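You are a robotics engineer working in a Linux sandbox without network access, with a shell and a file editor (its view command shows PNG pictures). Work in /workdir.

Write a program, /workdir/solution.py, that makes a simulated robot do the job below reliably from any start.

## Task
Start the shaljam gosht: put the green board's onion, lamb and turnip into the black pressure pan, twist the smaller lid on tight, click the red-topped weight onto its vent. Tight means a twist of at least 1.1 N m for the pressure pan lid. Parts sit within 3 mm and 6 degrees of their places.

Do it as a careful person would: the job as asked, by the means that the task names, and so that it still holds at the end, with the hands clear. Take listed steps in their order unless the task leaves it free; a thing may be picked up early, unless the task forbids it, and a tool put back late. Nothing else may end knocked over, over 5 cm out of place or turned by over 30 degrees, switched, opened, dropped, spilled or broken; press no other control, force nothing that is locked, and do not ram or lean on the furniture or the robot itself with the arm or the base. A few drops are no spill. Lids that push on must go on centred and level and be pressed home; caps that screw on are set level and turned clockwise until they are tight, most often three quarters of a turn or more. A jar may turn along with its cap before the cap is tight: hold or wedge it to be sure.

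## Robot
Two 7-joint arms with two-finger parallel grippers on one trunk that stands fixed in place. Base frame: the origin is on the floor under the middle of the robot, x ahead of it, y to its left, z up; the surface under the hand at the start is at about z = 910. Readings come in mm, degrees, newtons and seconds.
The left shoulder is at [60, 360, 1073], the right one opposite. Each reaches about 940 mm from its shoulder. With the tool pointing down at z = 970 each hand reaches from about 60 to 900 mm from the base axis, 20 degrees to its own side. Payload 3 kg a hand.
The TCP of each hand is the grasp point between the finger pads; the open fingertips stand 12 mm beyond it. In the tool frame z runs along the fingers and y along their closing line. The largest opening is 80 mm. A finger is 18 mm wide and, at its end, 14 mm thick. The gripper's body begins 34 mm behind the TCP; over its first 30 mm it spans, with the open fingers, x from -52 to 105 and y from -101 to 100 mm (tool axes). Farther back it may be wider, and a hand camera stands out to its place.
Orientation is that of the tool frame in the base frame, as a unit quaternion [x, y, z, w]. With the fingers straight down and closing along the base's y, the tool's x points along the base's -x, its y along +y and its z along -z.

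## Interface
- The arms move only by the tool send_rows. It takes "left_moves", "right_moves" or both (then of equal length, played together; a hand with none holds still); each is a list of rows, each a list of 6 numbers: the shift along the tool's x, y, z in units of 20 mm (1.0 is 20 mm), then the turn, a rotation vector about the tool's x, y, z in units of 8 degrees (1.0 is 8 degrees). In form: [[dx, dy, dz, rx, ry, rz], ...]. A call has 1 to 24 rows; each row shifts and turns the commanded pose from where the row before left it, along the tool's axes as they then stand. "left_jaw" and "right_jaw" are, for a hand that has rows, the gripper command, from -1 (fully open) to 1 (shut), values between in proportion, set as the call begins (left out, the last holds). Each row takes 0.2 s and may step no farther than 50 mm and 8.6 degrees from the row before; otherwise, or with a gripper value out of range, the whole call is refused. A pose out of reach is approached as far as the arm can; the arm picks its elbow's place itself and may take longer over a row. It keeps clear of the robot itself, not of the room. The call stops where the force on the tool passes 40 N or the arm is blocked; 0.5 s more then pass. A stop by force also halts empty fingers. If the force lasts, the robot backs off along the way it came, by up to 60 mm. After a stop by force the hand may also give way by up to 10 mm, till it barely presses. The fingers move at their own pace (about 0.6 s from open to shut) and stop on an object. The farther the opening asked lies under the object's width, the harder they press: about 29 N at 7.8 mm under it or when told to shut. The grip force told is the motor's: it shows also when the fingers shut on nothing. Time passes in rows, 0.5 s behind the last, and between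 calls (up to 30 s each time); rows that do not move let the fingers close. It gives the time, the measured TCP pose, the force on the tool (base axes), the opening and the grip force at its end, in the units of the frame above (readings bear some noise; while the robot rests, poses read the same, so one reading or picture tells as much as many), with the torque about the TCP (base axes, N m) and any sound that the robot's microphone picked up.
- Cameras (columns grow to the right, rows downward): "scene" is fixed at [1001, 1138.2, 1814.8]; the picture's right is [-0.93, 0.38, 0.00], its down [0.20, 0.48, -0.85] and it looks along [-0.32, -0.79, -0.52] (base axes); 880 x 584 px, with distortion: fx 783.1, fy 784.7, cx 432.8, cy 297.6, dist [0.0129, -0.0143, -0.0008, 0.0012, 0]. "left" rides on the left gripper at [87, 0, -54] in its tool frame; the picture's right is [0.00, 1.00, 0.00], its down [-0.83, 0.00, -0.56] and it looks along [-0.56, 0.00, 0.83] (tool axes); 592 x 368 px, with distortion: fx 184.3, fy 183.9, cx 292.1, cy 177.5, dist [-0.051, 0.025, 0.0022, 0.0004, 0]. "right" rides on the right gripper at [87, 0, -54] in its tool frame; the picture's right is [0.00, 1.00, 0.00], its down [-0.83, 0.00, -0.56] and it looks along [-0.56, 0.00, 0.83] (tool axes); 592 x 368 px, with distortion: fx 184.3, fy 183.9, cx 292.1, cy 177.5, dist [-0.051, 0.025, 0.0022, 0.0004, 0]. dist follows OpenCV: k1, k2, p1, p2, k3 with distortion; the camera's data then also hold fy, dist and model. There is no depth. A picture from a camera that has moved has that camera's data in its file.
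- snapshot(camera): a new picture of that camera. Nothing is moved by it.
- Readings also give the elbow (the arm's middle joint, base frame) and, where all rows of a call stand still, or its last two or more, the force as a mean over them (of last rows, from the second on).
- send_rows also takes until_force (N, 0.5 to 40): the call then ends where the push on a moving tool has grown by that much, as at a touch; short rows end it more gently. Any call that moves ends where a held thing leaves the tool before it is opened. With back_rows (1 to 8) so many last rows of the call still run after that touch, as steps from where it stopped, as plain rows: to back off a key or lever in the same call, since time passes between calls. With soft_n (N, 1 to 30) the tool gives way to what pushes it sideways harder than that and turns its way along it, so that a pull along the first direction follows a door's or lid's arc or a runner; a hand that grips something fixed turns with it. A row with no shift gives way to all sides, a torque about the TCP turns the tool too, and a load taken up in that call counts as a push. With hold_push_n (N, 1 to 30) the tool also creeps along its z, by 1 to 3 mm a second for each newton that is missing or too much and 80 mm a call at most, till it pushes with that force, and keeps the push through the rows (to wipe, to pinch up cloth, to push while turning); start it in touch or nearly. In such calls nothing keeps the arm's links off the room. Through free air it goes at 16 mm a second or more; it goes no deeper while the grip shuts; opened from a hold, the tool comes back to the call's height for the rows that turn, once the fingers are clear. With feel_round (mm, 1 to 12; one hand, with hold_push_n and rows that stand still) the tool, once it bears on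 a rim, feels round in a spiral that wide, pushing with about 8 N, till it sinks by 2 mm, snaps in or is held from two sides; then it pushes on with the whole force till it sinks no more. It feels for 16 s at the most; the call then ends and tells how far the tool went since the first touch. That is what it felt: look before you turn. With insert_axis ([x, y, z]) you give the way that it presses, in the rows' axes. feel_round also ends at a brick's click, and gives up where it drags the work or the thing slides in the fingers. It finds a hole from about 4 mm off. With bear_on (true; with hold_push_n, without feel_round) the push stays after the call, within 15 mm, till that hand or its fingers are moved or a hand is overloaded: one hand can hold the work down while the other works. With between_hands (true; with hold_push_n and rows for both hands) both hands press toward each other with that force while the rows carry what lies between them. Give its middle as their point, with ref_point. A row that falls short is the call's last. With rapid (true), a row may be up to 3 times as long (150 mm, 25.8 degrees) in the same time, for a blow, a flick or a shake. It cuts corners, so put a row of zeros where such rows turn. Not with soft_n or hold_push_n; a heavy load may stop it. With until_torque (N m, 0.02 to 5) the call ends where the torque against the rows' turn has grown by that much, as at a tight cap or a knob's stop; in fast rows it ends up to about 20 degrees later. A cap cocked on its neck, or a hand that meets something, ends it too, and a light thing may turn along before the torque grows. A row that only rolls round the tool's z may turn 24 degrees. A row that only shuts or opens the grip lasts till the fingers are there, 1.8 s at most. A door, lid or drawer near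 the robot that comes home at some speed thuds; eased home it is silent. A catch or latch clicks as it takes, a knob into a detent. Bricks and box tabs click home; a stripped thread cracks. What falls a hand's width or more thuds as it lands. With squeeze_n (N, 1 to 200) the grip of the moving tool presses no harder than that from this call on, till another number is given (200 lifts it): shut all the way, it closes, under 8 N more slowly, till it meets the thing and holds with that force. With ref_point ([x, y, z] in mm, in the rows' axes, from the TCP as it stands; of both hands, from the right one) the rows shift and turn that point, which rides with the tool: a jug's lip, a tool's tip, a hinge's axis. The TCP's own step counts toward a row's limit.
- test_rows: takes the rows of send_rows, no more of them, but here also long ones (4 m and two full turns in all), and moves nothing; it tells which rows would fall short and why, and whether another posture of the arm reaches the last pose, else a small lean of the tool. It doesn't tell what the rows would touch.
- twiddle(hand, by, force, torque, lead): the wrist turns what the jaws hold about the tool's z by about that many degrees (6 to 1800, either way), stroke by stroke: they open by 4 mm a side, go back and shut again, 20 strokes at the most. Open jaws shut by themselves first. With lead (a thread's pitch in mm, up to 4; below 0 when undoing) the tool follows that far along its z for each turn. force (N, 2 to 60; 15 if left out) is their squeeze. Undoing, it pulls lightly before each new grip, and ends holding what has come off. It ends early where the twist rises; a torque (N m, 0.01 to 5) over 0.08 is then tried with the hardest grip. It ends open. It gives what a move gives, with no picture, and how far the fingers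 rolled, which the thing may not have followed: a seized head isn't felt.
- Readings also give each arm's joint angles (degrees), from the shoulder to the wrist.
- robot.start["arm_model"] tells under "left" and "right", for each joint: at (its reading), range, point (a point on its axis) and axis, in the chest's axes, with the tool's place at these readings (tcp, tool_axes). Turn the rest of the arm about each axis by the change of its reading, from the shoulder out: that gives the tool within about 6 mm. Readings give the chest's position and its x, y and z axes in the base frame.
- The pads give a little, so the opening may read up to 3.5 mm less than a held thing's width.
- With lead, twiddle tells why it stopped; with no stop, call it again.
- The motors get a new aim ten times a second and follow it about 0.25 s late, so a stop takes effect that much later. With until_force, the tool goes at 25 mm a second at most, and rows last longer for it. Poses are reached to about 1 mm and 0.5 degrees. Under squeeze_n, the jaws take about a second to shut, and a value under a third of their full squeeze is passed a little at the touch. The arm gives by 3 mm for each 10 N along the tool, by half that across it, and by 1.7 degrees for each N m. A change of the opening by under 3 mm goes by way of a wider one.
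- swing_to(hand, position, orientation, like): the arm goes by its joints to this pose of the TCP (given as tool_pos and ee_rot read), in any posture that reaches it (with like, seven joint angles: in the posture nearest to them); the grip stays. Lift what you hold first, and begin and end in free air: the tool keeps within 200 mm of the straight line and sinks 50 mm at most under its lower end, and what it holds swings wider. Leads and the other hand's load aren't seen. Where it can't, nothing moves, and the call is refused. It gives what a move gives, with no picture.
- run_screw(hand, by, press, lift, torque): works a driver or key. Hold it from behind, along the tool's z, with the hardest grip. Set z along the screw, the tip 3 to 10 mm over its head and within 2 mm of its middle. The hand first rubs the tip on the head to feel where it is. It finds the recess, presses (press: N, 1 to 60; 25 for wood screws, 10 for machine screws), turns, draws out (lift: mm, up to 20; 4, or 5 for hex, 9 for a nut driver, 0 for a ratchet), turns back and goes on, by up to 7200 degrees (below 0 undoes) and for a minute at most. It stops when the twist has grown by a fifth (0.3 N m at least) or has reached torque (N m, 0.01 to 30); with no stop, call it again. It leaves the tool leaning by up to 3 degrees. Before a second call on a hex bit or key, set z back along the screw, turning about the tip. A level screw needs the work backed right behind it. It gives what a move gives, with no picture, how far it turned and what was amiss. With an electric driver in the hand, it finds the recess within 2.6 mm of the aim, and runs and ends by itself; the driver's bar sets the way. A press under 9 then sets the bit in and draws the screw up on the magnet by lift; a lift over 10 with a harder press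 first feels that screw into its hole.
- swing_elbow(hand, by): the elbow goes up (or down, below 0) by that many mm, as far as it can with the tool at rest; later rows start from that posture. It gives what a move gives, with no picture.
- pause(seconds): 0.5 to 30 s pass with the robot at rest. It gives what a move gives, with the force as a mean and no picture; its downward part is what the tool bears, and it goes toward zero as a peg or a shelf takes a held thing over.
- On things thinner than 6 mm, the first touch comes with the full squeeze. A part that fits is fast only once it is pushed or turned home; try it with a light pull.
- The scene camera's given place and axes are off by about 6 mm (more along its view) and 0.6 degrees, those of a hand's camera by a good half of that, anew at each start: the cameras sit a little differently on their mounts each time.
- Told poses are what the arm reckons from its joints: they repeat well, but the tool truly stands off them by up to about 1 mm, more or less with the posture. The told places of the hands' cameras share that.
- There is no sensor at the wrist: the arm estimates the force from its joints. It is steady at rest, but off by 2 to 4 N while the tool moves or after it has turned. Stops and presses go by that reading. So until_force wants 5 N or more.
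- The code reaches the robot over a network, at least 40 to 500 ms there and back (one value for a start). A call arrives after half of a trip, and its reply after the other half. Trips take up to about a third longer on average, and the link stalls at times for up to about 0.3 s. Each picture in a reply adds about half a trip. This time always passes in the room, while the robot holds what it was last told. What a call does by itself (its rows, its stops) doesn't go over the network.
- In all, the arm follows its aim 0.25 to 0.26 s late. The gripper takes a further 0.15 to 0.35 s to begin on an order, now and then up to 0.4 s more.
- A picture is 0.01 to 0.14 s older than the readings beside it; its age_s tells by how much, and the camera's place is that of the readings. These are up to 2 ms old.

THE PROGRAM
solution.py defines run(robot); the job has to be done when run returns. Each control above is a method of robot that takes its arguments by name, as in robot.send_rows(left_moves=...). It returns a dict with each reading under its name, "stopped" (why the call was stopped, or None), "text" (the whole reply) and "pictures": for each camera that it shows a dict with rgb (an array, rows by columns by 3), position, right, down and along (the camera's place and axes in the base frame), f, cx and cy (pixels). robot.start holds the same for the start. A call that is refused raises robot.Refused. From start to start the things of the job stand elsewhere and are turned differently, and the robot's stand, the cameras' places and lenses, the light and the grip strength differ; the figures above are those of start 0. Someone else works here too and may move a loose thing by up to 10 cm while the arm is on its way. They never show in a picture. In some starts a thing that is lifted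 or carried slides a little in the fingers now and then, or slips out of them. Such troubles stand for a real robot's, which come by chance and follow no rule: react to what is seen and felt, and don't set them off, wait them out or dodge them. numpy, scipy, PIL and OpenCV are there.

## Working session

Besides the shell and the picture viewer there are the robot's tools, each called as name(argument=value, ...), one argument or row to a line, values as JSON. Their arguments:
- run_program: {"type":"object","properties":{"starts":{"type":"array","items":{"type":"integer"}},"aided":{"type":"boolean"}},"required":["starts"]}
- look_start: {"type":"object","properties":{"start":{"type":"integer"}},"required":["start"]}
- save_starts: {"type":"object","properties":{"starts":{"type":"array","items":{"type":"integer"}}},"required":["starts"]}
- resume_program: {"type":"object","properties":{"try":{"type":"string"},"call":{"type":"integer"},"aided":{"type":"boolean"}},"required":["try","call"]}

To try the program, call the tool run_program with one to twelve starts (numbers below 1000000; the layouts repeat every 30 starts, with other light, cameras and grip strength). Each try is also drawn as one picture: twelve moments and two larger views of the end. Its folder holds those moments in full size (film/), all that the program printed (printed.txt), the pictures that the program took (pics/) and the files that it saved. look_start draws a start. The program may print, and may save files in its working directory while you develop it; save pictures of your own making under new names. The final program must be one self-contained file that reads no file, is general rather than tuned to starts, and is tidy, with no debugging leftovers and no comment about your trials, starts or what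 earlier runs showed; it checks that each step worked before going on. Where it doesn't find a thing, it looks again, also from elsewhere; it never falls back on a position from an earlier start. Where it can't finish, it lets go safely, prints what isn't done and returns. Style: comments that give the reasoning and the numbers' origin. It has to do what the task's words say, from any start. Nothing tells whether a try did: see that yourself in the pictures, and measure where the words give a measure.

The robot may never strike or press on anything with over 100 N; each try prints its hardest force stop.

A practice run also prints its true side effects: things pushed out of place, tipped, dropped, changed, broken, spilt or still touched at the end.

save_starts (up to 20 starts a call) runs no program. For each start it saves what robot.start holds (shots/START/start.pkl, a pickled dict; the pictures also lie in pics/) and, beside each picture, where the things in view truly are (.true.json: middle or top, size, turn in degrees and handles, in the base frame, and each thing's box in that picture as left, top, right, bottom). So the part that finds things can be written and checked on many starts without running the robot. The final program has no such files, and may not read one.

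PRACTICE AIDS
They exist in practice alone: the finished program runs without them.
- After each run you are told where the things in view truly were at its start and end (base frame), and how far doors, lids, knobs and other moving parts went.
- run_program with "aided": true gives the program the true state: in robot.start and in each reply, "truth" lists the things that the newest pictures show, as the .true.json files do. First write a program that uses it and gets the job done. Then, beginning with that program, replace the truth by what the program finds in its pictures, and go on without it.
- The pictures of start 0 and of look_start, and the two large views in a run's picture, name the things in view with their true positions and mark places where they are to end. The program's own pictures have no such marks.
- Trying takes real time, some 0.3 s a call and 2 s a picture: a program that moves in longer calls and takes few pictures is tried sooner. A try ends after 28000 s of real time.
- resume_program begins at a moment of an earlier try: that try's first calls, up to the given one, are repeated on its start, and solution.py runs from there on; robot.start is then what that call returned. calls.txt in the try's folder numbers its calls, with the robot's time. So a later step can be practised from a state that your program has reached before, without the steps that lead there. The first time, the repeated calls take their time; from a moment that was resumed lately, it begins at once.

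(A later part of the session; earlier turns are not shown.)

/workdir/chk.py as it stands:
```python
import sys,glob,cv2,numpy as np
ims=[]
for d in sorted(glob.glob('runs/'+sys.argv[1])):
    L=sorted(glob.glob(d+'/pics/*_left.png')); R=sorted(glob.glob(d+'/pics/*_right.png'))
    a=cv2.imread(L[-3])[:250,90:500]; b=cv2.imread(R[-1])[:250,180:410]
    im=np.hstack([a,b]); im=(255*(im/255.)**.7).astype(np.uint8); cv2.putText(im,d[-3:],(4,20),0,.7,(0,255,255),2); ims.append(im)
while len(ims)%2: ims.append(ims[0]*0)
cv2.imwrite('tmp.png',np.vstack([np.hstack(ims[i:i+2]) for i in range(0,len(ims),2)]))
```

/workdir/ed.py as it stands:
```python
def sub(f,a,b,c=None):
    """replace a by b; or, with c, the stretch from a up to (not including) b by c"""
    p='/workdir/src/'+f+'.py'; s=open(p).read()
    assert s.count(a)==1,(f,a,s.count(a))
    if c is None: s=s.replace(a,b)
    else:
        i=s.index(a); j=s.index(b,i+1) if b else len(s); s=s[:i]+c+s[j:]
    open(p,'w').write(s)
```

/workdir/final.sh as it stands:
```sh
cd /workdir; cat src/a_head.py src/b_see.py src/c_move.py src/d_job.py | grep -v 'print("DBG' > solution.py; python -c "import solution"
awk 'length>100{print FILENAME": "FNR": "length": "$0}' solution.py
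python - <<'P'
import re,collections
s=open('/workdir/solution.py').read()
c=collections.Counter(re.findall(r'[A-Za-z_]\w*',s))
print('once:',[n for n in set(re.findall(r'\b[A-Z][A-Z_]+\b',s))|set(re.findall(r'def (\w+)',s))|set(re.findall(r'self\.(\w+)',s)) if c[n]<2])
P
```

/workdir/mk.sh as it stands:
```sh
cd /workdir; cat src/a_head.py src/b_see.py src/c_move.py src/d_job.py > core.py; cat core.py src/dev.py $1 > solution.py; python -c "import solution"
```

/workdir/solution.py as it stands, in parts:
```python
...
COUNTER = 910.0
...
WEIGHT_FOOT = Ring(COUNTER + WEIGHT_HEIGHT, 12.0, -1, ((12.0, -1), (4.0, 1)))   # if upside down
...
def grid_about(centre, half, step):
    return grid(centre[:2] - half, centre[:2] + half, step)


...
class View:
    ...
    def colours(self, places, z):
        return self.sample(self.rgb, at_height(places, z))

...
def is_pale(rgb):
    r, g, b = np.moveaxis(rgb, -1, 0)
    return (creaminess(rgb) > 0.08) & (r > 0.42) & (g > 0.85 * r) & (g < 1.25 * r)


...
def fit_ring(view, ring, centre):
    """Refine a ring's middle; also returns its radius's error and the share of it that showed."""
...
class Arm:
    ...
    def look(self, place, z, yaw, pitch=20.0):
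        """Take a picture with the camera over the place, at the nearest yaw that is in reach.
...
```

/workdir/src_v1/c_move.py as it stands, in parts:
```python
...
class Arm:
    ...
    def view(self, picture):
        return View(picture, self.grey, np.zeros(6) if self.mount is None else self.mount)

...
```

View /workdir/tmp.png

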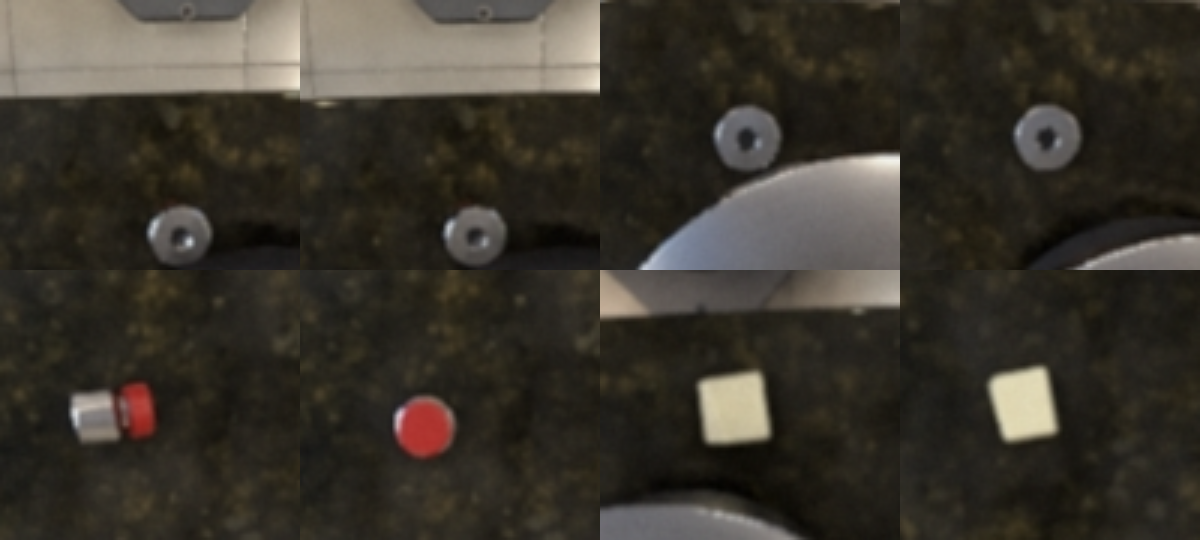

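```bash
cd /workdir && python - <<'E'
from ed import sub
sub('d_job','''        foot, error, share = fit_ring(arm.look(foot, COUNTER + 265, 0, 15), WEIGHT_FOOT, foot)
''','''        view = arm.look(foot, COUNTER + 265, 0, 15)
        foot, error, share = fit_ring(view, WEIGHT_FOOT, foot)
        hole = view.colours(grid_about(foot, 2, 1), WEIGHT_FOOT.z)[0]
''')
sub('d_job','if error > 2 or share < 0.6:','if error > 2 or share < 0.6 or is_pale(hole).all():')
E
sh mk.sh; python t38.py | head -8 | cut -c1-200; sh final.sh; grep -n "BURNT" solution.py
```

```text
024_start347 2 3 1 vent weight True True [(array([371., 232.]), 1044.0, array([1.6 , 1.55, 1.3 ], dtype=float32), 24)]
029_start358 6 7 1 None True True [(array([391.,  66.]), 1204.0, array([1.35, 1.29, 1.05], dtype=float32), 114)]
onion wedge 233 area [64.0, 934.24, 1023.2, 1216.0, 1485.6, 1614.88, 1828.0] 
   g [0.4, 0.919, 0.988, 1.215, 1.461, 1.517, 1.55] 
    [0.092, 0.111, 0.126, 0.191, 0.219, 0.225, 0.232] 
   close 182 none [] area [687.36, 716.877, 752.704, 902.4, 969.536, 1032.928, 1127.68] err [0.152, 0.18, 0.32, 1.246, 2.477, 3.305, 4.05] last [('029_start356', '207_left', 0.55)]
turnip cube 337 area [916.0, 989.44, 1052.0, 1208.0, 1344.0, 1425.12, 1568.0] 
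   g [0.854, 0.969, 1.067, 1.354, 1.548, 1.55, 1.55] 
once: ['BORDER_CONSTANT', 'BORDER_REPLICATE', 'INTER_LINEAR', 'TM_CCOEFF_NORMED']
```

run_program(
  starts=[362,365,366,369,370,372,375,377,378,388],
)

```text
start 362: the program ran to its end; ended at 551 s after 272 calls; force stops 0; side effects: none; picture: runs/030_start362/film.png
truly, at the start (base frame, mm): black pressure pan middle [550.0, -75.0, 958.0], turned -90.0 degrees; onion wedge middle [428.0, 332.0, 923.0], turned 74.0 degrees; onion wedge middle [520.0, 180.0, 932.0], turned -103.0 degrees; onion wedge middle [644.0, 92.0, 932.0], turned -50.0 degrees; lamb morsel middle [530.0, 327.0, 932.0], turned 157.0 degrees; lamb morsel middle [558.0, 253.0, 932.0], turned -89.0 degrees; lamb morsel middle [418.0, 266.0, 924.0], turned 87.0 degrees; lamb morsel middle [556.0, 121.0, 932.0], turned -86.0 degrees; turnip cube middle [614.0, 342.0, 931.0], turned 9.0 degrees; turnip cube middle [620.0, 252.0, 931.0], turned -97.0 degrees; turnip cube middle [619.0, 186.0, 930.0], turned -83.0 degrees; turnip cube middle [421.0, 133.0, 922.0], turned 65.0 degrees; pressure pan lid middle [552.0, -353.0, 937.0], turned -95.0 degrees; vent weight middle [441.0, -170.0, 926.0], turned -89.0 degrees; green prep board middle [557.0, 220.0, 914.0], turned -91.0 degrees; scrap bowl middle [755.0, 305.0, 944.0], turned -90.0 degrees
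truly, at the end (base frame, mm): black pressure pan middle [548.0, -76.0, 958.0], turned -91.0 degrees; onion wedge middle [588.0, -128.0, 928.0], turned -130.0 degrees; lamb morsel middle [502.0, -45.0, 927.0], turned 96.0 degrees; lamb morsel middle [502.0, -92.0, 928.0], turned -160.0 degrees; lamb morsel middle [478.0, -61.0, 929.0], turned -102.0 degrees; turnip cube middle [561.0, -104.0, 928.0], turned 70.0 degrees; turnip cube middle [529.0, -74.0, 929.0], turned -96.0 degrees; turnip cube middle [560.0, -74.0, 926.0], turned -86.0 degrees; turnip cube middle [523.0, -117.0, 927.0], turned -31.0 degrees; pressure pan lid middle [548.0, -76.0, 1020.0], turned -90.0 degrees; vent weight middle [603.0, -76.0, 1037.0], turned -89.0 degrees; green prep board middle [557.0, 220.0, 914.0], turned -91.0 degrees; front left knob middle [710.0, -400.0, 930.0], turned to 0.0 degrees (shut 0.0, open 240.0); back left knob middle [710.0, -510.0, 930.0], turned to 0.0 degrees (shut 0.0, open 240.0); onion end middle [734.0, 305.0, 929.0], turned 29.0 degrees; scrap bowl middle [755.0, 305.0, 944.0], turned -90.0 degrees
truly, parts that move: whistle weight slides from 0 (shut) to 6 (open) mm: -0 at the start, -0 to -0 on the way, -0 at the end; front left knob turns from 0 (shut) to 240 (open) degrees: 0 at the start, 0 to 0 on the way, 0 at the end; back left knob turns from 0 (shut) to 240 (open) degrees: 0 at the start, 0 to 0 on the way, 0 at the end; top pan unit pan drawer slides from 0 (shut) to 475 (open) mm: 0 at the start, 0 to 0 on the way, 0 at the end
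11 pieces were let go in the pan, and none shows outside it.
The lid is tight: it took a twist of 1.7 N m.
The weight is on its vent.

start 365: the program ran to its end; ended at 549 s after 282 calls; force stops 0; side effects: none; picture: runs/030_start365/film.png
truly, at the start (base frame, mm): black pressure pan middle [560.0, -32.0, 958.0], turned -87.0 degrees; onion wedge middle [493.0, 372.0, 932.0], turned 28.0 degrees; onion wedge middle [610.0, 191.0, 932.0], turned 77.0 degrees; onion wedge middle [522.0, 220.0, 932.0], turned 72.0 degrees; lamb morsel middle [635.0, 366.0, 932.0], turned 138.0 degrees; lamb morsel middle [421.0, 354.0, 923.0], turned 42.0 degrees; lamb morsel middle [606.0, 140.0, 933.0], turned -71.0 degrees; lamb morsel middle [545.0, 171.0, 932.0], turned -85.0 degrees; turnip cube middle [661.0, 231.0, 927.0], turned -75.0 degrees; turnip cube middle [607.0, 303.0, 931.0], turned -97.0 degrees; turnip cube middle [607.0, 237.0, 930.0], turned -82.0 degrees; turnip cube middle [475.0, 121.0, 928.0], turned 10.0 degrees; pressure pan lid middle [526.0, -349.0, 937.0], turned -61.0 degrees; vent weight middle [419.0, -85.0, 926.0], turned -152.0 degrees; scrap bowl middle [755.0, 355.0, 944.0], turned -90.0 degrees; green prep board middle [545.0, 270.0, 914.0], turned -90.0 degrees
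truly, at the end (base frame, mm): black pressure pan middle [558.0, -32.0, 958.0], turned -88.0 degrees; onion wedge middle [608.0, -34.0, 928.0], turned 2.0 degrees; lamb morsel middle [570.0, -95.0, 927.0], turned 53.0 degrees; lamb morsel middle [501.0, 6.0, 928.0], turned -104.0 degrees; lamb morsel middle [529.0, -69.0, 926.0], turned 171.0 degrees; lamb morsel middle [503.0, -31.0, 927.0], turned -22.0 degrees; turnip cube middle [525.0, -7.0, 928.0], turned 92.0 degrees; turnip cube middle [587.0, -65.0, 927.0], turned -125.0 degrees; turnip cube middle [581.0, -31.0, 944.0], turned -93.0 degrees; turnip cube middle [559.0, -31.0, 926.0], turned 9.0 degrees; pressure pan lid middle [558.0, -32.0, 1020.0], turned -88.0 degrees; vent weight middle [613.0, -30.0, 1037.0], turned -151.0 degrees; green prep board middle [545.0, 270.0, 914.0], turned -90.0 degrees; back left knob middle [710.0, -460.0, 930.0], turned to 0.0 degrees (shut 0.0, open 240.0); front left knob middle [710.0, -350.0, 930.0], turned to 0.0 degrees (shut 0.0, open 240.0); onion end middle [734.0, 355.0, 929.0], turned 29.0 degrees
truly, parts that move: whistle weight slides from 0 (shut) to 6 (open) mm: -0 at the start, -0 to -0 on the way, -0 at the end; front left knob turns from 0 (shut) to 240 (open) degrees: 0 at the start, 0 to 0 on the way, 0 at the end; back left knob turns from 0 (shut) to 240 (open) degrees: 0 at the start, 0 to 0 on the way, 0 at the end; top pan unit pan drawer slides from 0 (shut) to 475 (open) mm: 0 at the start, 0 to 0 on the way, 0 at the end
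11 pieces were let go in the pan, and none shows outside it.
The lid is tight: it took a twist of 1.8 N m.
The weight is on its vent.

start 366: the program ran to its end; ended at 520 s after 281 calls; force stops 0; side effects: none; picture: runs/030_start366/film.png
truly, at the start (base frame, mm): black pressure pan middle [623.0, -210.0, 958.0], turned -89.0 degrees; onion wedge middle [509.0, 167.0, 932.0], turned 128.0 degrees; onion wedge middle [713.0, 88.0, 923.0], turned -93.0 degrees; onion wedge middle [468.0, 59.0, 923.0], turned -32.0 degrees; lamb morsel middle [585.0, 245.0, 932.0], turned 39.0 degrees; lamb morsel middle [649.0, 232.0, 932.0], turned -89.0 degrees; lamb morsel middle [610.0, 85.0, 933.0], turned 179.0 degrees; lamb morsel middle [595.0, 21.0, 932.0], turned -85.0 degrees; turnip cube middle [468.0, 110.0, 923.0], turned -80.0 degrees; turnip cube middle [657.0, 153.0, 931.0], turned -97.0 degrees; turnip cube middle [657.0, 87.0, 930.0], turned -82.0 degrees; turnip cube middle [677.0, 26.0, 931.0], turned -99.0 degrees; pressure pan lid middle [584.0, -466.0, 937.0], turned 1.0 degrees; vent weight middle [471.0, -201.0, 926.0], turned -54.0 degrees; green prep board middle [595.0, 120.0, 914.0], turned -90.0 degrees; front left knob middle [760.0, -500.0, 930.0], turned to 0.0 degrees (shut 0.0, open 240.0)
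truly, at the end (base frame, mm): black pressure pan middle [619.0, -211.0, 958.0], turned -90.0 degrees; onion wedge middle [647.0, -212.0, 928.0], turned 121.0 degrees; onion wedge middle [577.0, -197.0, 928.0], turned -19.0 degrees; lamb morsel middle [572.0, -227.0, 928.0], turned 1.0 degrees; lamb morsel middle [676.0, -239.0, 928.0], turned 160.0 degrees; lamb morsel middle [642.0, -264.0, 926.0], turned -163.0 degrees; lamb morsel middle [603.0, -237.0, 928.0], turned -52.0 degrees; turnip cube middle [612.0, -205.0, 949.0], turned -98.0 degrees; pressure pan lid middle [619.0, -211.0, 1020.0], turned 90.0 degrees; vent weight middle [564.0, -211.0, 1037.0], turned -55.0 degrees; front left knob middle [760.0, -500.0, 930.0], turned to 0.0 degrees (shut 0.0, open 240.0); green prep board middle [595.0, 120.0, 914.0], turned -90.0 degrees
truly, parts that move: front left knob turns from 0 (shut) to 240 (open) degrees: 0 at the start, 0 to 0 on the way, 0 at the end; whistle weight slides from 0 (shut) to 6 (open) mm: -0 at the start, -0 to -0 on the way, -0 at the end; back left knob turns from 0 (shut) to 240 (open) degrees: 0 at the start, 0 to 0 on the way, 0 at the end; top pan unit pan drawer slides from 0 (shut) to 475 (open) mm: 0 at the start, 0 to 0 on the way, 0 at the end
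11 pieces were let go in the pan, and none shows outside it.
The lid is tight: it took a twist of 1.7 N m.
The weight is on its vent.

start 369: the program ran to its end; ended at 621 s after 276 calls; force stops 0; side effects: none; picture: runs/030_start369/film.png
truly, at the start (base frame, mm): black pressure pan middle [397.0, -76.0, 958.0], turned 90.0 degrees; onion wedge middle [333.0, 342.0, 928.0], turned -106.0 degrees; onion wedge middle [323.0, 273.0, 923.0], turned -99.0 degrees; onion wedge middle [398.0, 342.0, 932.0], turned -18.0 degrees; lamb morsel middle [395.0, 188.0, 932.0], turned 67.0 degrees; lamb morsel middle [510.0, 143.0, 932.0], turned 95.0 degrees; lamb morsel middle [327.0, 222.0, 924.0], turned 97.0 degrees; lamb morsel middle [557.0, 27.0, 923.0], turned 135.0 degrees; turnip cube middle [568.0, 190.0, 927.0], turned -112.0 degrees; turnip cube middle [512.0, 264.0, 931.0], turned -96.0 degrees; turnip cube middle [513.0, 199.0, 930.0], turned -81.0 degrees; turnip cube middle [323.0, 165.0, 922.0], turned -160.0 degrees; pressure pan lid middle [438.0, -387.0, 937.0], turned 83.0 degrees; vent weight middle [456.0, -235.0, 926.0], turned 8.0 degrees; scrap bowl middle [655.0, 305.0, 944.0], turned -90.0 degrees; onion end middle [655.0, 328.0, 930.0], turned -11.0 degrees
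truly, at the end (base frame, mm): black pressure pan middle [397.0, -75.0, 958.0], turned 88.0 degrees; lamb morsel middle [351.0, -90.0, 928.0], turned 20.0 degrees; lamb morsel middle [371.0, -116.0, 928.0], turned 57.0 degrees; lamb morsel middle [359.0, -57.0, 929.0], turned 168.0 degrees; lamb morsel middle [404.0, -122.0, 928.0], turned -168.0 degrees; turnip cube middle [406.0, -48.0, 929.0], turned 60.0 degrees; turnip cube middle [386.0, -81.0, 928.0], turned -85.0 degrees; pressure pan lid middle [397.0, -75.0, 1020.0], turned 88.0 degrees; vent weight middle [342.0, -74.0, 1037.0], turned 45.0 degrees; front left knob middle [610.0, -400.0, 930.0], turned to 0.0 degrees (shut 0.0, open 240.0); back left knob middle [610.0, -510.0, 930.0], turned to 0.0 degrees (shut 0.0, open 240.0); green prep board middle [451.0, 230.0, 914.0], turned -89.0 degrees; onion end middle [634.0, 305.0, 929.0], turned 29.0 degrees; scrap bowl middle [655.0, 305.0, 944.0], turned -90.0 degrees; onion end middle [655.0, 281.0, 930.0], turned -90.0 degrees; warming knob middle [610.0, -700.0, 930.0], turned to 0.0 degrees (shut 0.0, open 240.0)
truly, parts that move: front left knob turns from 0 (shut) to 240 (open) degrees: 0 at the start, 0 to 0 on the way, 0 at the end; whistle weight slides from 0 (shut) to 6 (open) mm: -0 at the start, -0 to -0 on the way, -0 at the end; back left knob turns from 0 (shut) to 240 (open) degrees: 0 at the start, 0 to 0 on the way, 0 at the end; top pan unit pan drawer slides from 0 (shut) to 475 (open) mm: 0 at the start, 0 to 0 on the way, 0 at the end; warming knob turns from 0 (shut) to 240 (open) degrees: 0 at the start, 0 to 0 on the way, 0 at the end
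11 pieces were let go in the pan, and none shows outside it.
The lid is tight: it took a twist of 1.8 N m.
The weight is on its vent.

start 370: the program ran to its end; ended at 572 s after 279 calls; force stops 0; side effects: none; picture: runs/030_start370/film.png
truly, at the start (base frame, mm): black pressure pan middle [525.0, -55.0, 958.0], turned -94.0 degrees; onion wedge middle [441.0, 267.0, 932.0], turned 23.0 degrees; onion wedge middle [382.0, 321.0, 928.0], turned -64.0 degrees; onion wedge middle [387.0, 148.0, 927.0], turned 106.0 degrees; lamb morsel middle [443.0, 399.0, 932.0], turned -21.0 degrees; lamb morsel middle [373.0, 32.0, 923.0], turned -66.0 degrees; lamb morsel middle [498.0, 365.0, 933.0], turned -121.0 degrees; lamb morsel middle [503.0, 172.0, 932.0], turned -84.0 degrees; turnip cube middle [385.0, 374.0, 928.0], turned 43.0 degrees; turnip cube middle [562.0, 305.0, 931.0], turned -95.0 degrees; turnip cube middle [563.0, 240.0, 930.0], turned -81.0 degrees; turnip cube middle [574.0, 160.0, 931.0], turned -61.0 degrees; pressure pan lid middle [479.0, -341.0, 937.0], turned -54.0 degrees; vent weight middle [400.0, -112.0, 926.0], turned -73.0 degrees; green prep board middle [501.0, 271.0, 914.0], turned -89.0 degrees; scrap bowl middle [705.0, 355.0, 944.0], turned -90.0 degrees
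truly, at the end (base frame, mm): black pressure pan middle [523.0, -54.0, 958.0], turned -95.0 degrees; lamb morsel middle [475.0, -35.0, 928.0], turned 1.0 degrees; lamb morsel middle [478.0, -69.0, 929.0], turned -156.0 degrees; lamb morsel middle [498.0, -94.0, 928.0], turned -115.0 degrees; turnip cube middle [530.0, -101.0, 927.0], turned 10.0 degrees; turnip cube middle [575.0, -102.0, 928.0], turned -127.0 degrees; turnip cube middle [536.0, -54.0, 926.0], turned -87.0 degrees; turnip cube middle [504.0, -38.0, 932.0], turned -87.0 degrees; pressure pan lid middle [523.0, -54.0, 1020.0], turned -95.0 degrees; vent weight middle [577.0, -59.0, 1037.0], turned -74.0 degrees; green prep board middle [501.0, 271.0, 914.0], turned -89.0 degrees; back left knob middle [660.0, -460.0, 930.0], turned to 0.0 degrees (shut 0.0, open 240.0); front left knob middle [660.0, -350.0, 930.0], turned to 0.0 degrees (shut 0.0, open 240.0); onion end middle [684.0, 355.0, 929.0], turned 29.0 degrees; scrap bowl middle [705.0, 355.0, 944.0], turned -90.0 degrees; onion end middle [705.0, 331.0, 930.0], turned -90.0 degrees
truly, parts that move: front left knob turns from 0 (shut) to 240 (open) degrees: 0 at the start, 0 to 0 on the way, 0 at the end; whistle weight slides from 0 (shut) to 6 (open) mm: -0 at the start, -0 to -0 on the way, -0 at the end; back left knob turns from 0 (shut) to 240 (open) degrees: 0 at the start, 0 to 0 on the way, 0 at the end; top pan unit pan drawer slides from 0 (shut) to 475 (open) mm: 0 at the start, 0 to 0 on the way, 0 at the end
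11 pieces were let go in the pan, and none shows outside it.
The lid is tight: it took a twist of 2.0 N m.
The weight is on its vent.

start 372: the program ran to its end; ended at 499 s after 277 calls; force stops 0; side effects: none; picture: runs/030_start372/film.png
truly, at the start (base frame, mm): black pressure pan middle [468.0, -66.0, 958.0], turned -84.0 degrees; onion wedge middle [322.0, 218.0, 923.0], turned 82.0 degrees; onion wedge middle [496.0, 102.0, 932.0], turned -131.0 degrees; onion wedge middle [367.0, 336.0, 932.0], turned 141.0 degrees; lamb morsel middle [437.0, 355.0, 932.0], turned -46.0 degrees; lamb morsel middle [445.0, 254.0, 932.0], turned -89.0 degrees; lamb morsel middle [445.0, 188.0, 933.0], turned -100.0 degrees; lamb morsel middle [445.0, 121.0, 932.0], turned -85.0 degrees; turnip cube middle [554.0, 326.0, 929.0], turned 25.0 degrees; turnip cube middle [507.0, 253.0, 931.0], turned -97.0 degrees; turnip cube middle [507.0, 187.0, 930.0], turned -82.0 degrees; turnip cube middle [376.0, 101.0, 931.0], turned -116.0 degrees; pressure pan lid middle [475.0, -398.0, 937.0], turned 122.0 degrees; vent weight middle [325.0, 0.0, 926.0], turned -135.0 degrees; whistle weight middle [745.0, -100.0, 973.0], slid to -0.0 (shut 0.0, open 6.0); scrap bowl middle [655.0, 305.0, 944.0], turned -90.0 degrees
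truly, at the end (base frame, mm): black pressure pan middle [468.0, -65.0, 958.0], turned -85.0 degrees; lamb morsel middle [443.0, -109.0, 928.0], turned -114.0 degrees; lamb morsel middle [421.0, -81.0, 929.0], turned -155.0 degrees; lamb morsel middle [424.0, -46.0, 928.0], turned -16.0 degrees; turnip cube middle [453.0, -60.0, 928.0], turned -20.0 degrees; turnip cube middle [483.0, -64.0, 927.0], turned -93.0 degrees; turnip cube middle [505.0, -94.0, 926.0], turned -42.0 degrees; turnip cube middle [476.0, -112.0, 927.0], turned -172.0 degrees; pressure pan lid middle [468.0, -65.0, 1020.0], turned 93.0 degrees; vent weight middle [413.0, -67.0, 1037.0], turned -137.0 degrees; front left knob middle [610.0, -400.0, 930.0], turned to 0.0 degrees (shut 0.0, open 240.0); back left knob middle [610.0, -510.0, 930.0], turned to 0.0 degrees (shut 0.0, open 240.0); onion end middle [634.0, 305.0, 929.0], turned 29.0 degrees; scrap bowl middle [655.0, 305.0, 944.0], turned -90.0 degrees; onion end middle [655.0, 328.0, 930.0], turned -11.0 degrees; green prep board middle [443.0, 218.0, 914.0], turned -90.0 degrees
truly, parts that move: whistle weight slides from 0 (shut) to 6 (open) mm: -0 at the start, -0 to -0 on the way, -0 at the end; front left knob turns from 0 (shut) to 240 (open) degrees: 0 at the start, 0 to 0 on the way, 0 at the end; back left knob turns from 0 (shut) to 240 (open) degrees: 0 at the start, 0 to 0 on the way, 0 at the end; top pan unit pan drawer slides from 0 (shut) to 475 (open) mm: 0 at the start, 0 to 0 on the way, 0 at the end
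11 pieces were let go in the pan, and none shows outside it.
The lid is tight: it took a twist of 1.9 N m.
The weight is on its vent.

start 375: the program ran to its end; ended at 536 s after 277 calls; force stops 0; side effects: none; picture: runs/030_start375/film.png
truly, at the start (base frame, mm): black pressure pan middle [600.0, -75.0, 958.0], turned -90.0 degrees; onion wedge middle [706.0, 136.0, 929.0], turned 120.0 degrees; onion wedge middle [709.0, 194.0, 928.0], turned -124.0 degrees; onion wedge middle [538.0, 111.0, 932.0], turned 78.0 degrees; lamb morsel middle [481.0, 196.0, 928.0], turned 16.0 degrees; lamb morsel middle [547.0, 350.0, 932.0], turned -12.0 degrees; lamb morsel middle [467.0, 45.0, 924.0], turned 4.0 degrees; lamb morsel middle [595.0, 121.0, 932.0], turned -85.0 degrees; turnip cube middle [668.0, 346.0, 931.0], turned -156.0 degrees; turnip cube middle [657.0, 253.0, 931.0], turned -97.0 degrees; turnip cube middle [657.0, 187.0, 930.0], turned -82.0 degrees; turnip cube middle [562.0, 196.0, 931.0], turned -17.0 degrees; pressure pan lid middle [550.0, -378.0, 937.0], turned -12.0 degrees; vent weight middle [529.0, -229.0, 926.0], turned -164.0 degrees; green prep board middle [595.0, 220.0, 914.0], turned -90.0 degrees; scrap bowl middle [805.0, 305.0, 944.0], turned -90.0 degrees
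truly, at the end (base frame, mm): black pressure pan middle [598.0, -75.0, 958.0], turned -91.0 degrees; lamb morsel middle [556.0, -53.0, 928.0], turned -44.0 degrees; lamb morsel middle [553.0, -89.0, 928.0], turned 22.0 degrees; lamb morsel middle [584.0, -73.0, 927.0], turned 24.0 degrees; lamb morsel middle [573.0, -115.0, 928.0], turned -114.0 degrees; turnip cube middle [591.0, -40.0, 928.0], turned 162.0 degrees; turnip cube middle [643.0, -126.0, 928.0], turned -163.0 degrees; turnip cube middle [618.0, -70.0, 926.0], turned -98.0 degrees; turnip cube middle [607.0, -127.0, 927.0], turned -75.0 degrees; pressure pan lid middle [598.0, -75.0, 1020.0], turned -91.0 degrees; vent weight middle [653.0, -75.0, 1037.0], turned 175.0 degrees; green prep board middle [595.0, 220.0, 914.0], turned -90.0 degrees; front left knob middle [760.0, -400.0, 930.0], turned to 0.0 degrees (shut 0.0, open 240.0); oven mode dial middle [443.0, -530.0, 816.0], turned to 0.0 degrees (shut 0.0, open 270.0); back left knob middle [760.0, -510.0, 930.0], turned to 0.0 degrees (shut 0.0, open 240.0); onion end middle [784.0, 305.0, 929.0], turned 29.0 degrees
truly, parts that move: front left knob turns from 0 (shut) to 240 (open) degrees: 0 at the start, 0 to 0 on the way, 0 at the end; whistle weight slides from 0 (shut) to 6 (open) mm: -0 at the start, -0 to -0 on the way, -0 at the end; back left knob turns from 0 (shut) to 240 (open) degrees: 0 at the start, 0 to 0 on the way, 0 at the end; top pan unit pan drawer slides from 0 (shut) to 475 (open) mm: 0 at the start, 0 to 0 on the way, 0 at the end; oven mode dial turns from 0 (shut) to 270 (open) degrees: 0 at the start, 0 to 0 on the way, 0 at the end
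11 pieces were let go in the pan, and none shows outside it.
The lid is tight: it took a twist of 1.8 N m.
The weight is on its vent.

start 377: the program ran to its end; ended at 497 s after 271 calls; force stops 0; side effects: none; picture: runs/030_start377/film.png
truly, at the start (base frame, mm): black pressure pan middle [526.0, -26.0, 958.0], turned -86.0 degrees; onion wedge middle [547.0, 135.0, 932.0], turned -9.0 degrees; onion wedge middle [375.0, 397.0, 923.0], turned 45.0 degrees; onion wedge middle [482.0, 288.0, 932.0], turned -174.0 degrees; lamb morsel middle [609.0, 142.0, 928.0], turned -87.0 degrees; lamb morsel middle [563.0, 370.0, 932.0], turned -79.0 degrees; lamb morsel middle [419.0, 301.0, 933.0], turned 6.0 degrees; lamb morsel middle [495.0, 171.0, 932.0], turned -85.0 degrees; turnip cube middle [368.0, 232.0, 922.0], turned 83.0 degrees; turnip cube middle [557.0, 303.0, 931.0], turned -97.0 degrees; turnip cube middle [557.0, 237.0, 930.0], turned -82.0 degrees; turnip cube middle [375.0, -57.0, 922.0], turned -3.0 degrees; pressure pan lid middle [512.0, -377.0, 937.0], turned -120.0 degrees; vent weight middle [414.0, -205.0, 926.0], turned -71.0 degrees; green prep board middle [495.0, 270.0, 914.0], turned -90.0 degrees; front left knob middle [660.0, -350.0, 930.0], turned to 0.0 degrees (shut 0.0, open 240.0)
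truly, at the end (base frame, mm): black pressure pan middle [525.0, -26.0, 958.0], turned -86.0 degrees; onion wedge middle [574.0, -26.0, 928.0], turned 1.0 degrees; lamb morsel middle [531.0, -72.0, 928.0], turned -86.0 degrees; lamb morsel middle [499.0, -68.0, 928.0], turned -152.0 degrees; lamb morsel middle [479.0, -8.0, 929.0], turned -17.0 degrees; lamb morsel middle [479.0, -42.0, 928.0], turned -155.0 degrees; turnip cube middle [567.0, -81.0, 928.0], turned 10.0 degrees; turnip cube middle [509.0, 17.0, 954.0], turned -151.0 degrees; turnip cube middle [507.0, -26.0, 928.0], turned -91.0 degrees; turnip cube middle [534.0, -25.0, 927.0], turned -5.0 degrees; pressure pan lid middle [525.0, -26.0, 1020.0], turned -86.0 degrees; vent weight middle [580.0, -22.0, 1037.0], turned -69.0 degrees; green prep board middle [495.0, 270.0, 914.0], turned -90.0 degrees; back left knob middle [660.0, -460.0, 930.0], turned to 0.0 degrees (shut 0.0, open 240.0); front left knob middle [660.0, -350.0, 930.0], turned to 0.0 degrees (shut 0.0, open 240.0); onion end middle [684.0, 355.0, 929.0], turned 29.0 degrees
truly, parts that move: front left knob turns from 0 (shut) to 240 (open) degrees: 0 at the start, 0 to 0 on the way, 0 at the end; whistle weight slides from 0 (shut) to 6 (open) mm: -0 at the start, -0 to -0 on the way, -0 at the end; back left knob turns from 0 (shut) to 240 (open) degrees: 0 at the start, 0 to 0 on the way, 0 at the end; top pan unit pan drawer slides from 0 (shut) to 475 (open) mm: 0 at the start, 0 to 0 on the way, 0 at the end; oven mode dial turns from 0 (shut) to 270 (open) degrees: 0 at the start, 0 to 0 on the way, 0 at the end
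11 pieces were let go in the pan, and none shows outside it.
The lid is tight: it took a twist of 1.8 N m.
The weight is on its vent.

start 378: the program ran to its end; ended at 534 s after 285 calls; force stops 0; side effects: none; picture: runs/030_start378/film.png
truly, at the start (base frame, mm): black pressure pan middle [614.0, -137.0, 958.0], turned -86.0 degrees; onion wedge middle [530.0, 288.0, 932.0], turned 75.0 degrees; onion wedge middle [510.0, 225.0, 932.0], turned -35.0 degrees; onion wedge middle [531.0, 41.0, 932.0], turned -91.0 degrees; lamb morsel middle [603.0, 278.0, 932.0], turned -83.0 degrees; lamb morsel middle [470.0, 156.0, 923.0], turned -13.0 degrees; lamb morsel middle [559.0, 180.0, 933.0], turned 177.0 degrees; lamb morsel middle [599.0, 80.0, 932.0], turned -86.0 degrees; turnip cube middle [604.0, 150.0, 931.0], turned -101.0 degrees; turnip cube middle [664.0, 210.0, 931.0], turned -98.0 degrees; turnip cube middle [663.0, 145.0, 930.0], turned -83.0 degrees; turnip cube middle [711.0, 57.0, 926.0], turned 89.0 degrees; pressure pan lid middle [587.0, -478.0, 937.0], turned 10.0 degrees; vent weight middle [540.0, -303.0, 926.0], turned 56.0 degrees; green prep board middle [601.0, 179.0, 914.0], turned -91.0 degrees
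truly, at the end (base frame, mm): black pressure pan middle [612.0, -136.0, 958.0], turned -88.0 degrees; lamb morsel middle [588.0, -174.0, 928.0], turned -122.0 degrees; lamb morsel middle [565.0, -150.0, 928.0], turned -158.0 degrees; turnip cube middle [621.0, -184.0, 927.0], turned -170.0 degrees; turnip cube middle [627.0, -135.0, 927.0], turned -96.0 degrees; turnip cube middle [652.0, -170.0, 926.0], turned -131.0 degrees; turnip cube middle [595.0, -142.0, 928.0], turned 30.0 degrees; pressure pan lid middle [612.0, -136.0, 1020.0], turned 92.0 degrees; vent weight middle [557.0, -138.0, 1037.0], turned 56.0 degrees; green prep board middle [601.0, 179.0, 914.0], turned -91.0 degrees; front left knob middle [760.0, -450.0, 930.0], turned to 0.0 degrees (shut 0.0, open 240.0); oven mode dial middle [443.0, -580.0, 816.0], turned to 0.0 degrees (shut 0.0, open 270.0); back left knob middle [760.0, -560.0, 930.0], turned to 0.0 degrees (shut 0.0, open 240.0)
truly, parts that move: whistle weight slides from 0 (shut) to 6 (open) mm: -0 at the start, -0 to -0 on the way, -0 at the end; front left knob turns from 0 (shut) to 240 (open) degrees: 0 at the start, 0 to 0 on the way, 0 at the end; back left knob turns from 0 (shut) to 240 (open) degrees: 0 at the start, 0 to 0 on the way, 0 at the end; top pan unit pan drawer slides from 0 (shut) to 475 (open) mm: 0 at the start, 0 to 0 on the way, 0 at the end; oven mode dial turns from 0 (shut) to 270 (open) degrees: 0 at the start, 0 to 0 on the way, 0 at the end
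11 pieces were let go in the pan, and none shows outside it.
The lid is tight: it took a twist of 1.8 N m.
The weight is on its vent.

start 388: the program ran to its end; ended at 530 s after 290 calls; force stops 0; side effects: none; picture: runs/030_start388/film.png
truly, at the start (base frame, mm): black pressure pan middle [519.0, 34.0, 958.0], turned -90.0 degrees; onion wedge middle [379.0, 423.0, 928.0], turned -149.0 degrees; onion wedge middle [375.0, 195.0, 923.0], turned -137.0 degrees; onion wedge middle [461.0, 329.0, 932.0], turned -62.0 degrees; lamb morsel middle [499.0, 440.0, 932.0], turned 29.0 degrees; lamb morsel middle [442.0, 381.0, 932.0], turned 141.0 degrees; lamb morsel middle [368.0, 299.0, 924.0], turned -171.0 degrees; lamb morsel middle [495.0, 221.0, 932.0], turned -85.0 degrees; turnip cube middle [563.0, 436.0, 931.0], turned 132.0 degrees; turnip cube middle [557.0, 353.0, 931.0], turned -97.0 degrees; turnip cube middle [557.0, 287.0, 930.0], turned -82.0 degrees; turnip cube middle [392.0, 63.0, 922.0], turned 4.0 degrees; pressure pan lid middle [495.0, -298.0, 937.0], turned 84.0 degrees; vent weight middle [508.0, -133.0, 926.0], turned -105.0 degrees; green prep board middle [495.0, 320.0, 914.0], turned -90.0 degrees; whistle weight middle [795.0, 0.0, 973.0], slid to -0.0 (shut 0.0, open 6.0)
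truly, at the end (base frame, mm): black pressure pan middle [521.0, 36.0, 958.0], turned -92.0 degrees; onion wedge middle [570.0, 32.0, 928.0], turned -171.0 degrees; lamb morsel middle [528.0, -11.0, 928.0], turned -99.0 degrees; lamb morsel middle [476.0, 20.0, 928.0], turned -163.0 degrees; lamb morsel middle [478.0, 54.0, 929.0], turned 160.0 degrees; lamb morsel middle [498.0, -5.0, 928.0], turned -119.0 degrees; turnip cube middle [500.0, 40.0, 928.0], turned 81.0 degrees; turnip cube middle [535.0, 37.0, 926.0], turned -81.0 degrees; turnip cube middle [572.0, -7.0, 928.0], turned -73.0 degrees; pressure pan lid middle [521.0, 36.0, 1020.0], turned 88.0 degrees; vent weight middle [466.0, 38.0, 1037.0], turned -111.0 degrees; green prep board middle [495.0, 320.0, 914.0], turned -90.0 degrees; back left knob middle [660.0, -410.0, 930.0], turned to 0.0 degrees (shut 0.0, open 240.0); onion end middle [684.0, 405.0, 929.0], turned 29.0 degrees; front left knob middle [660.0, -300.0, 930.0], turned to 0.0 degrees (shut 0.0, open 240.0); scrap bowl middle [705.0, 405.0, 944.0], turned -90.0 degrees
truly, parts that move: whistle weight slides from 0 (shut) to 6 (open) mm: -0 at the start, -0 to -0 on the way, -0 at the end; front left knob turns from 0 (shut) to 240 (open) degrees: 0 at the start, 0 to 0 on the way, 0 at the end; back left knob turns from 0 (shut) to 240 (open) degrees: 0 at the start, 0 to 0 on the way, 0 at the end; top pan unit pan drawer slides from 0 (shut) to 475 (open) mm: 0 at the start, 0 to 0 on the way, 0 at the end
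11 pieces were let go in the pan, and none shows outside it.
The lid is tight: it took a twist of 1.8 N m.
The weight is on its vent.
```

```bash
cd /workdir && cp -r src src_v4 && cp solution.py solution_v4.py && python chk.py '030_*'; grep -il "thud\|crack" runs/030_*/calls.txt runs/030_*/printed.txt
```

```text
(no output)
```

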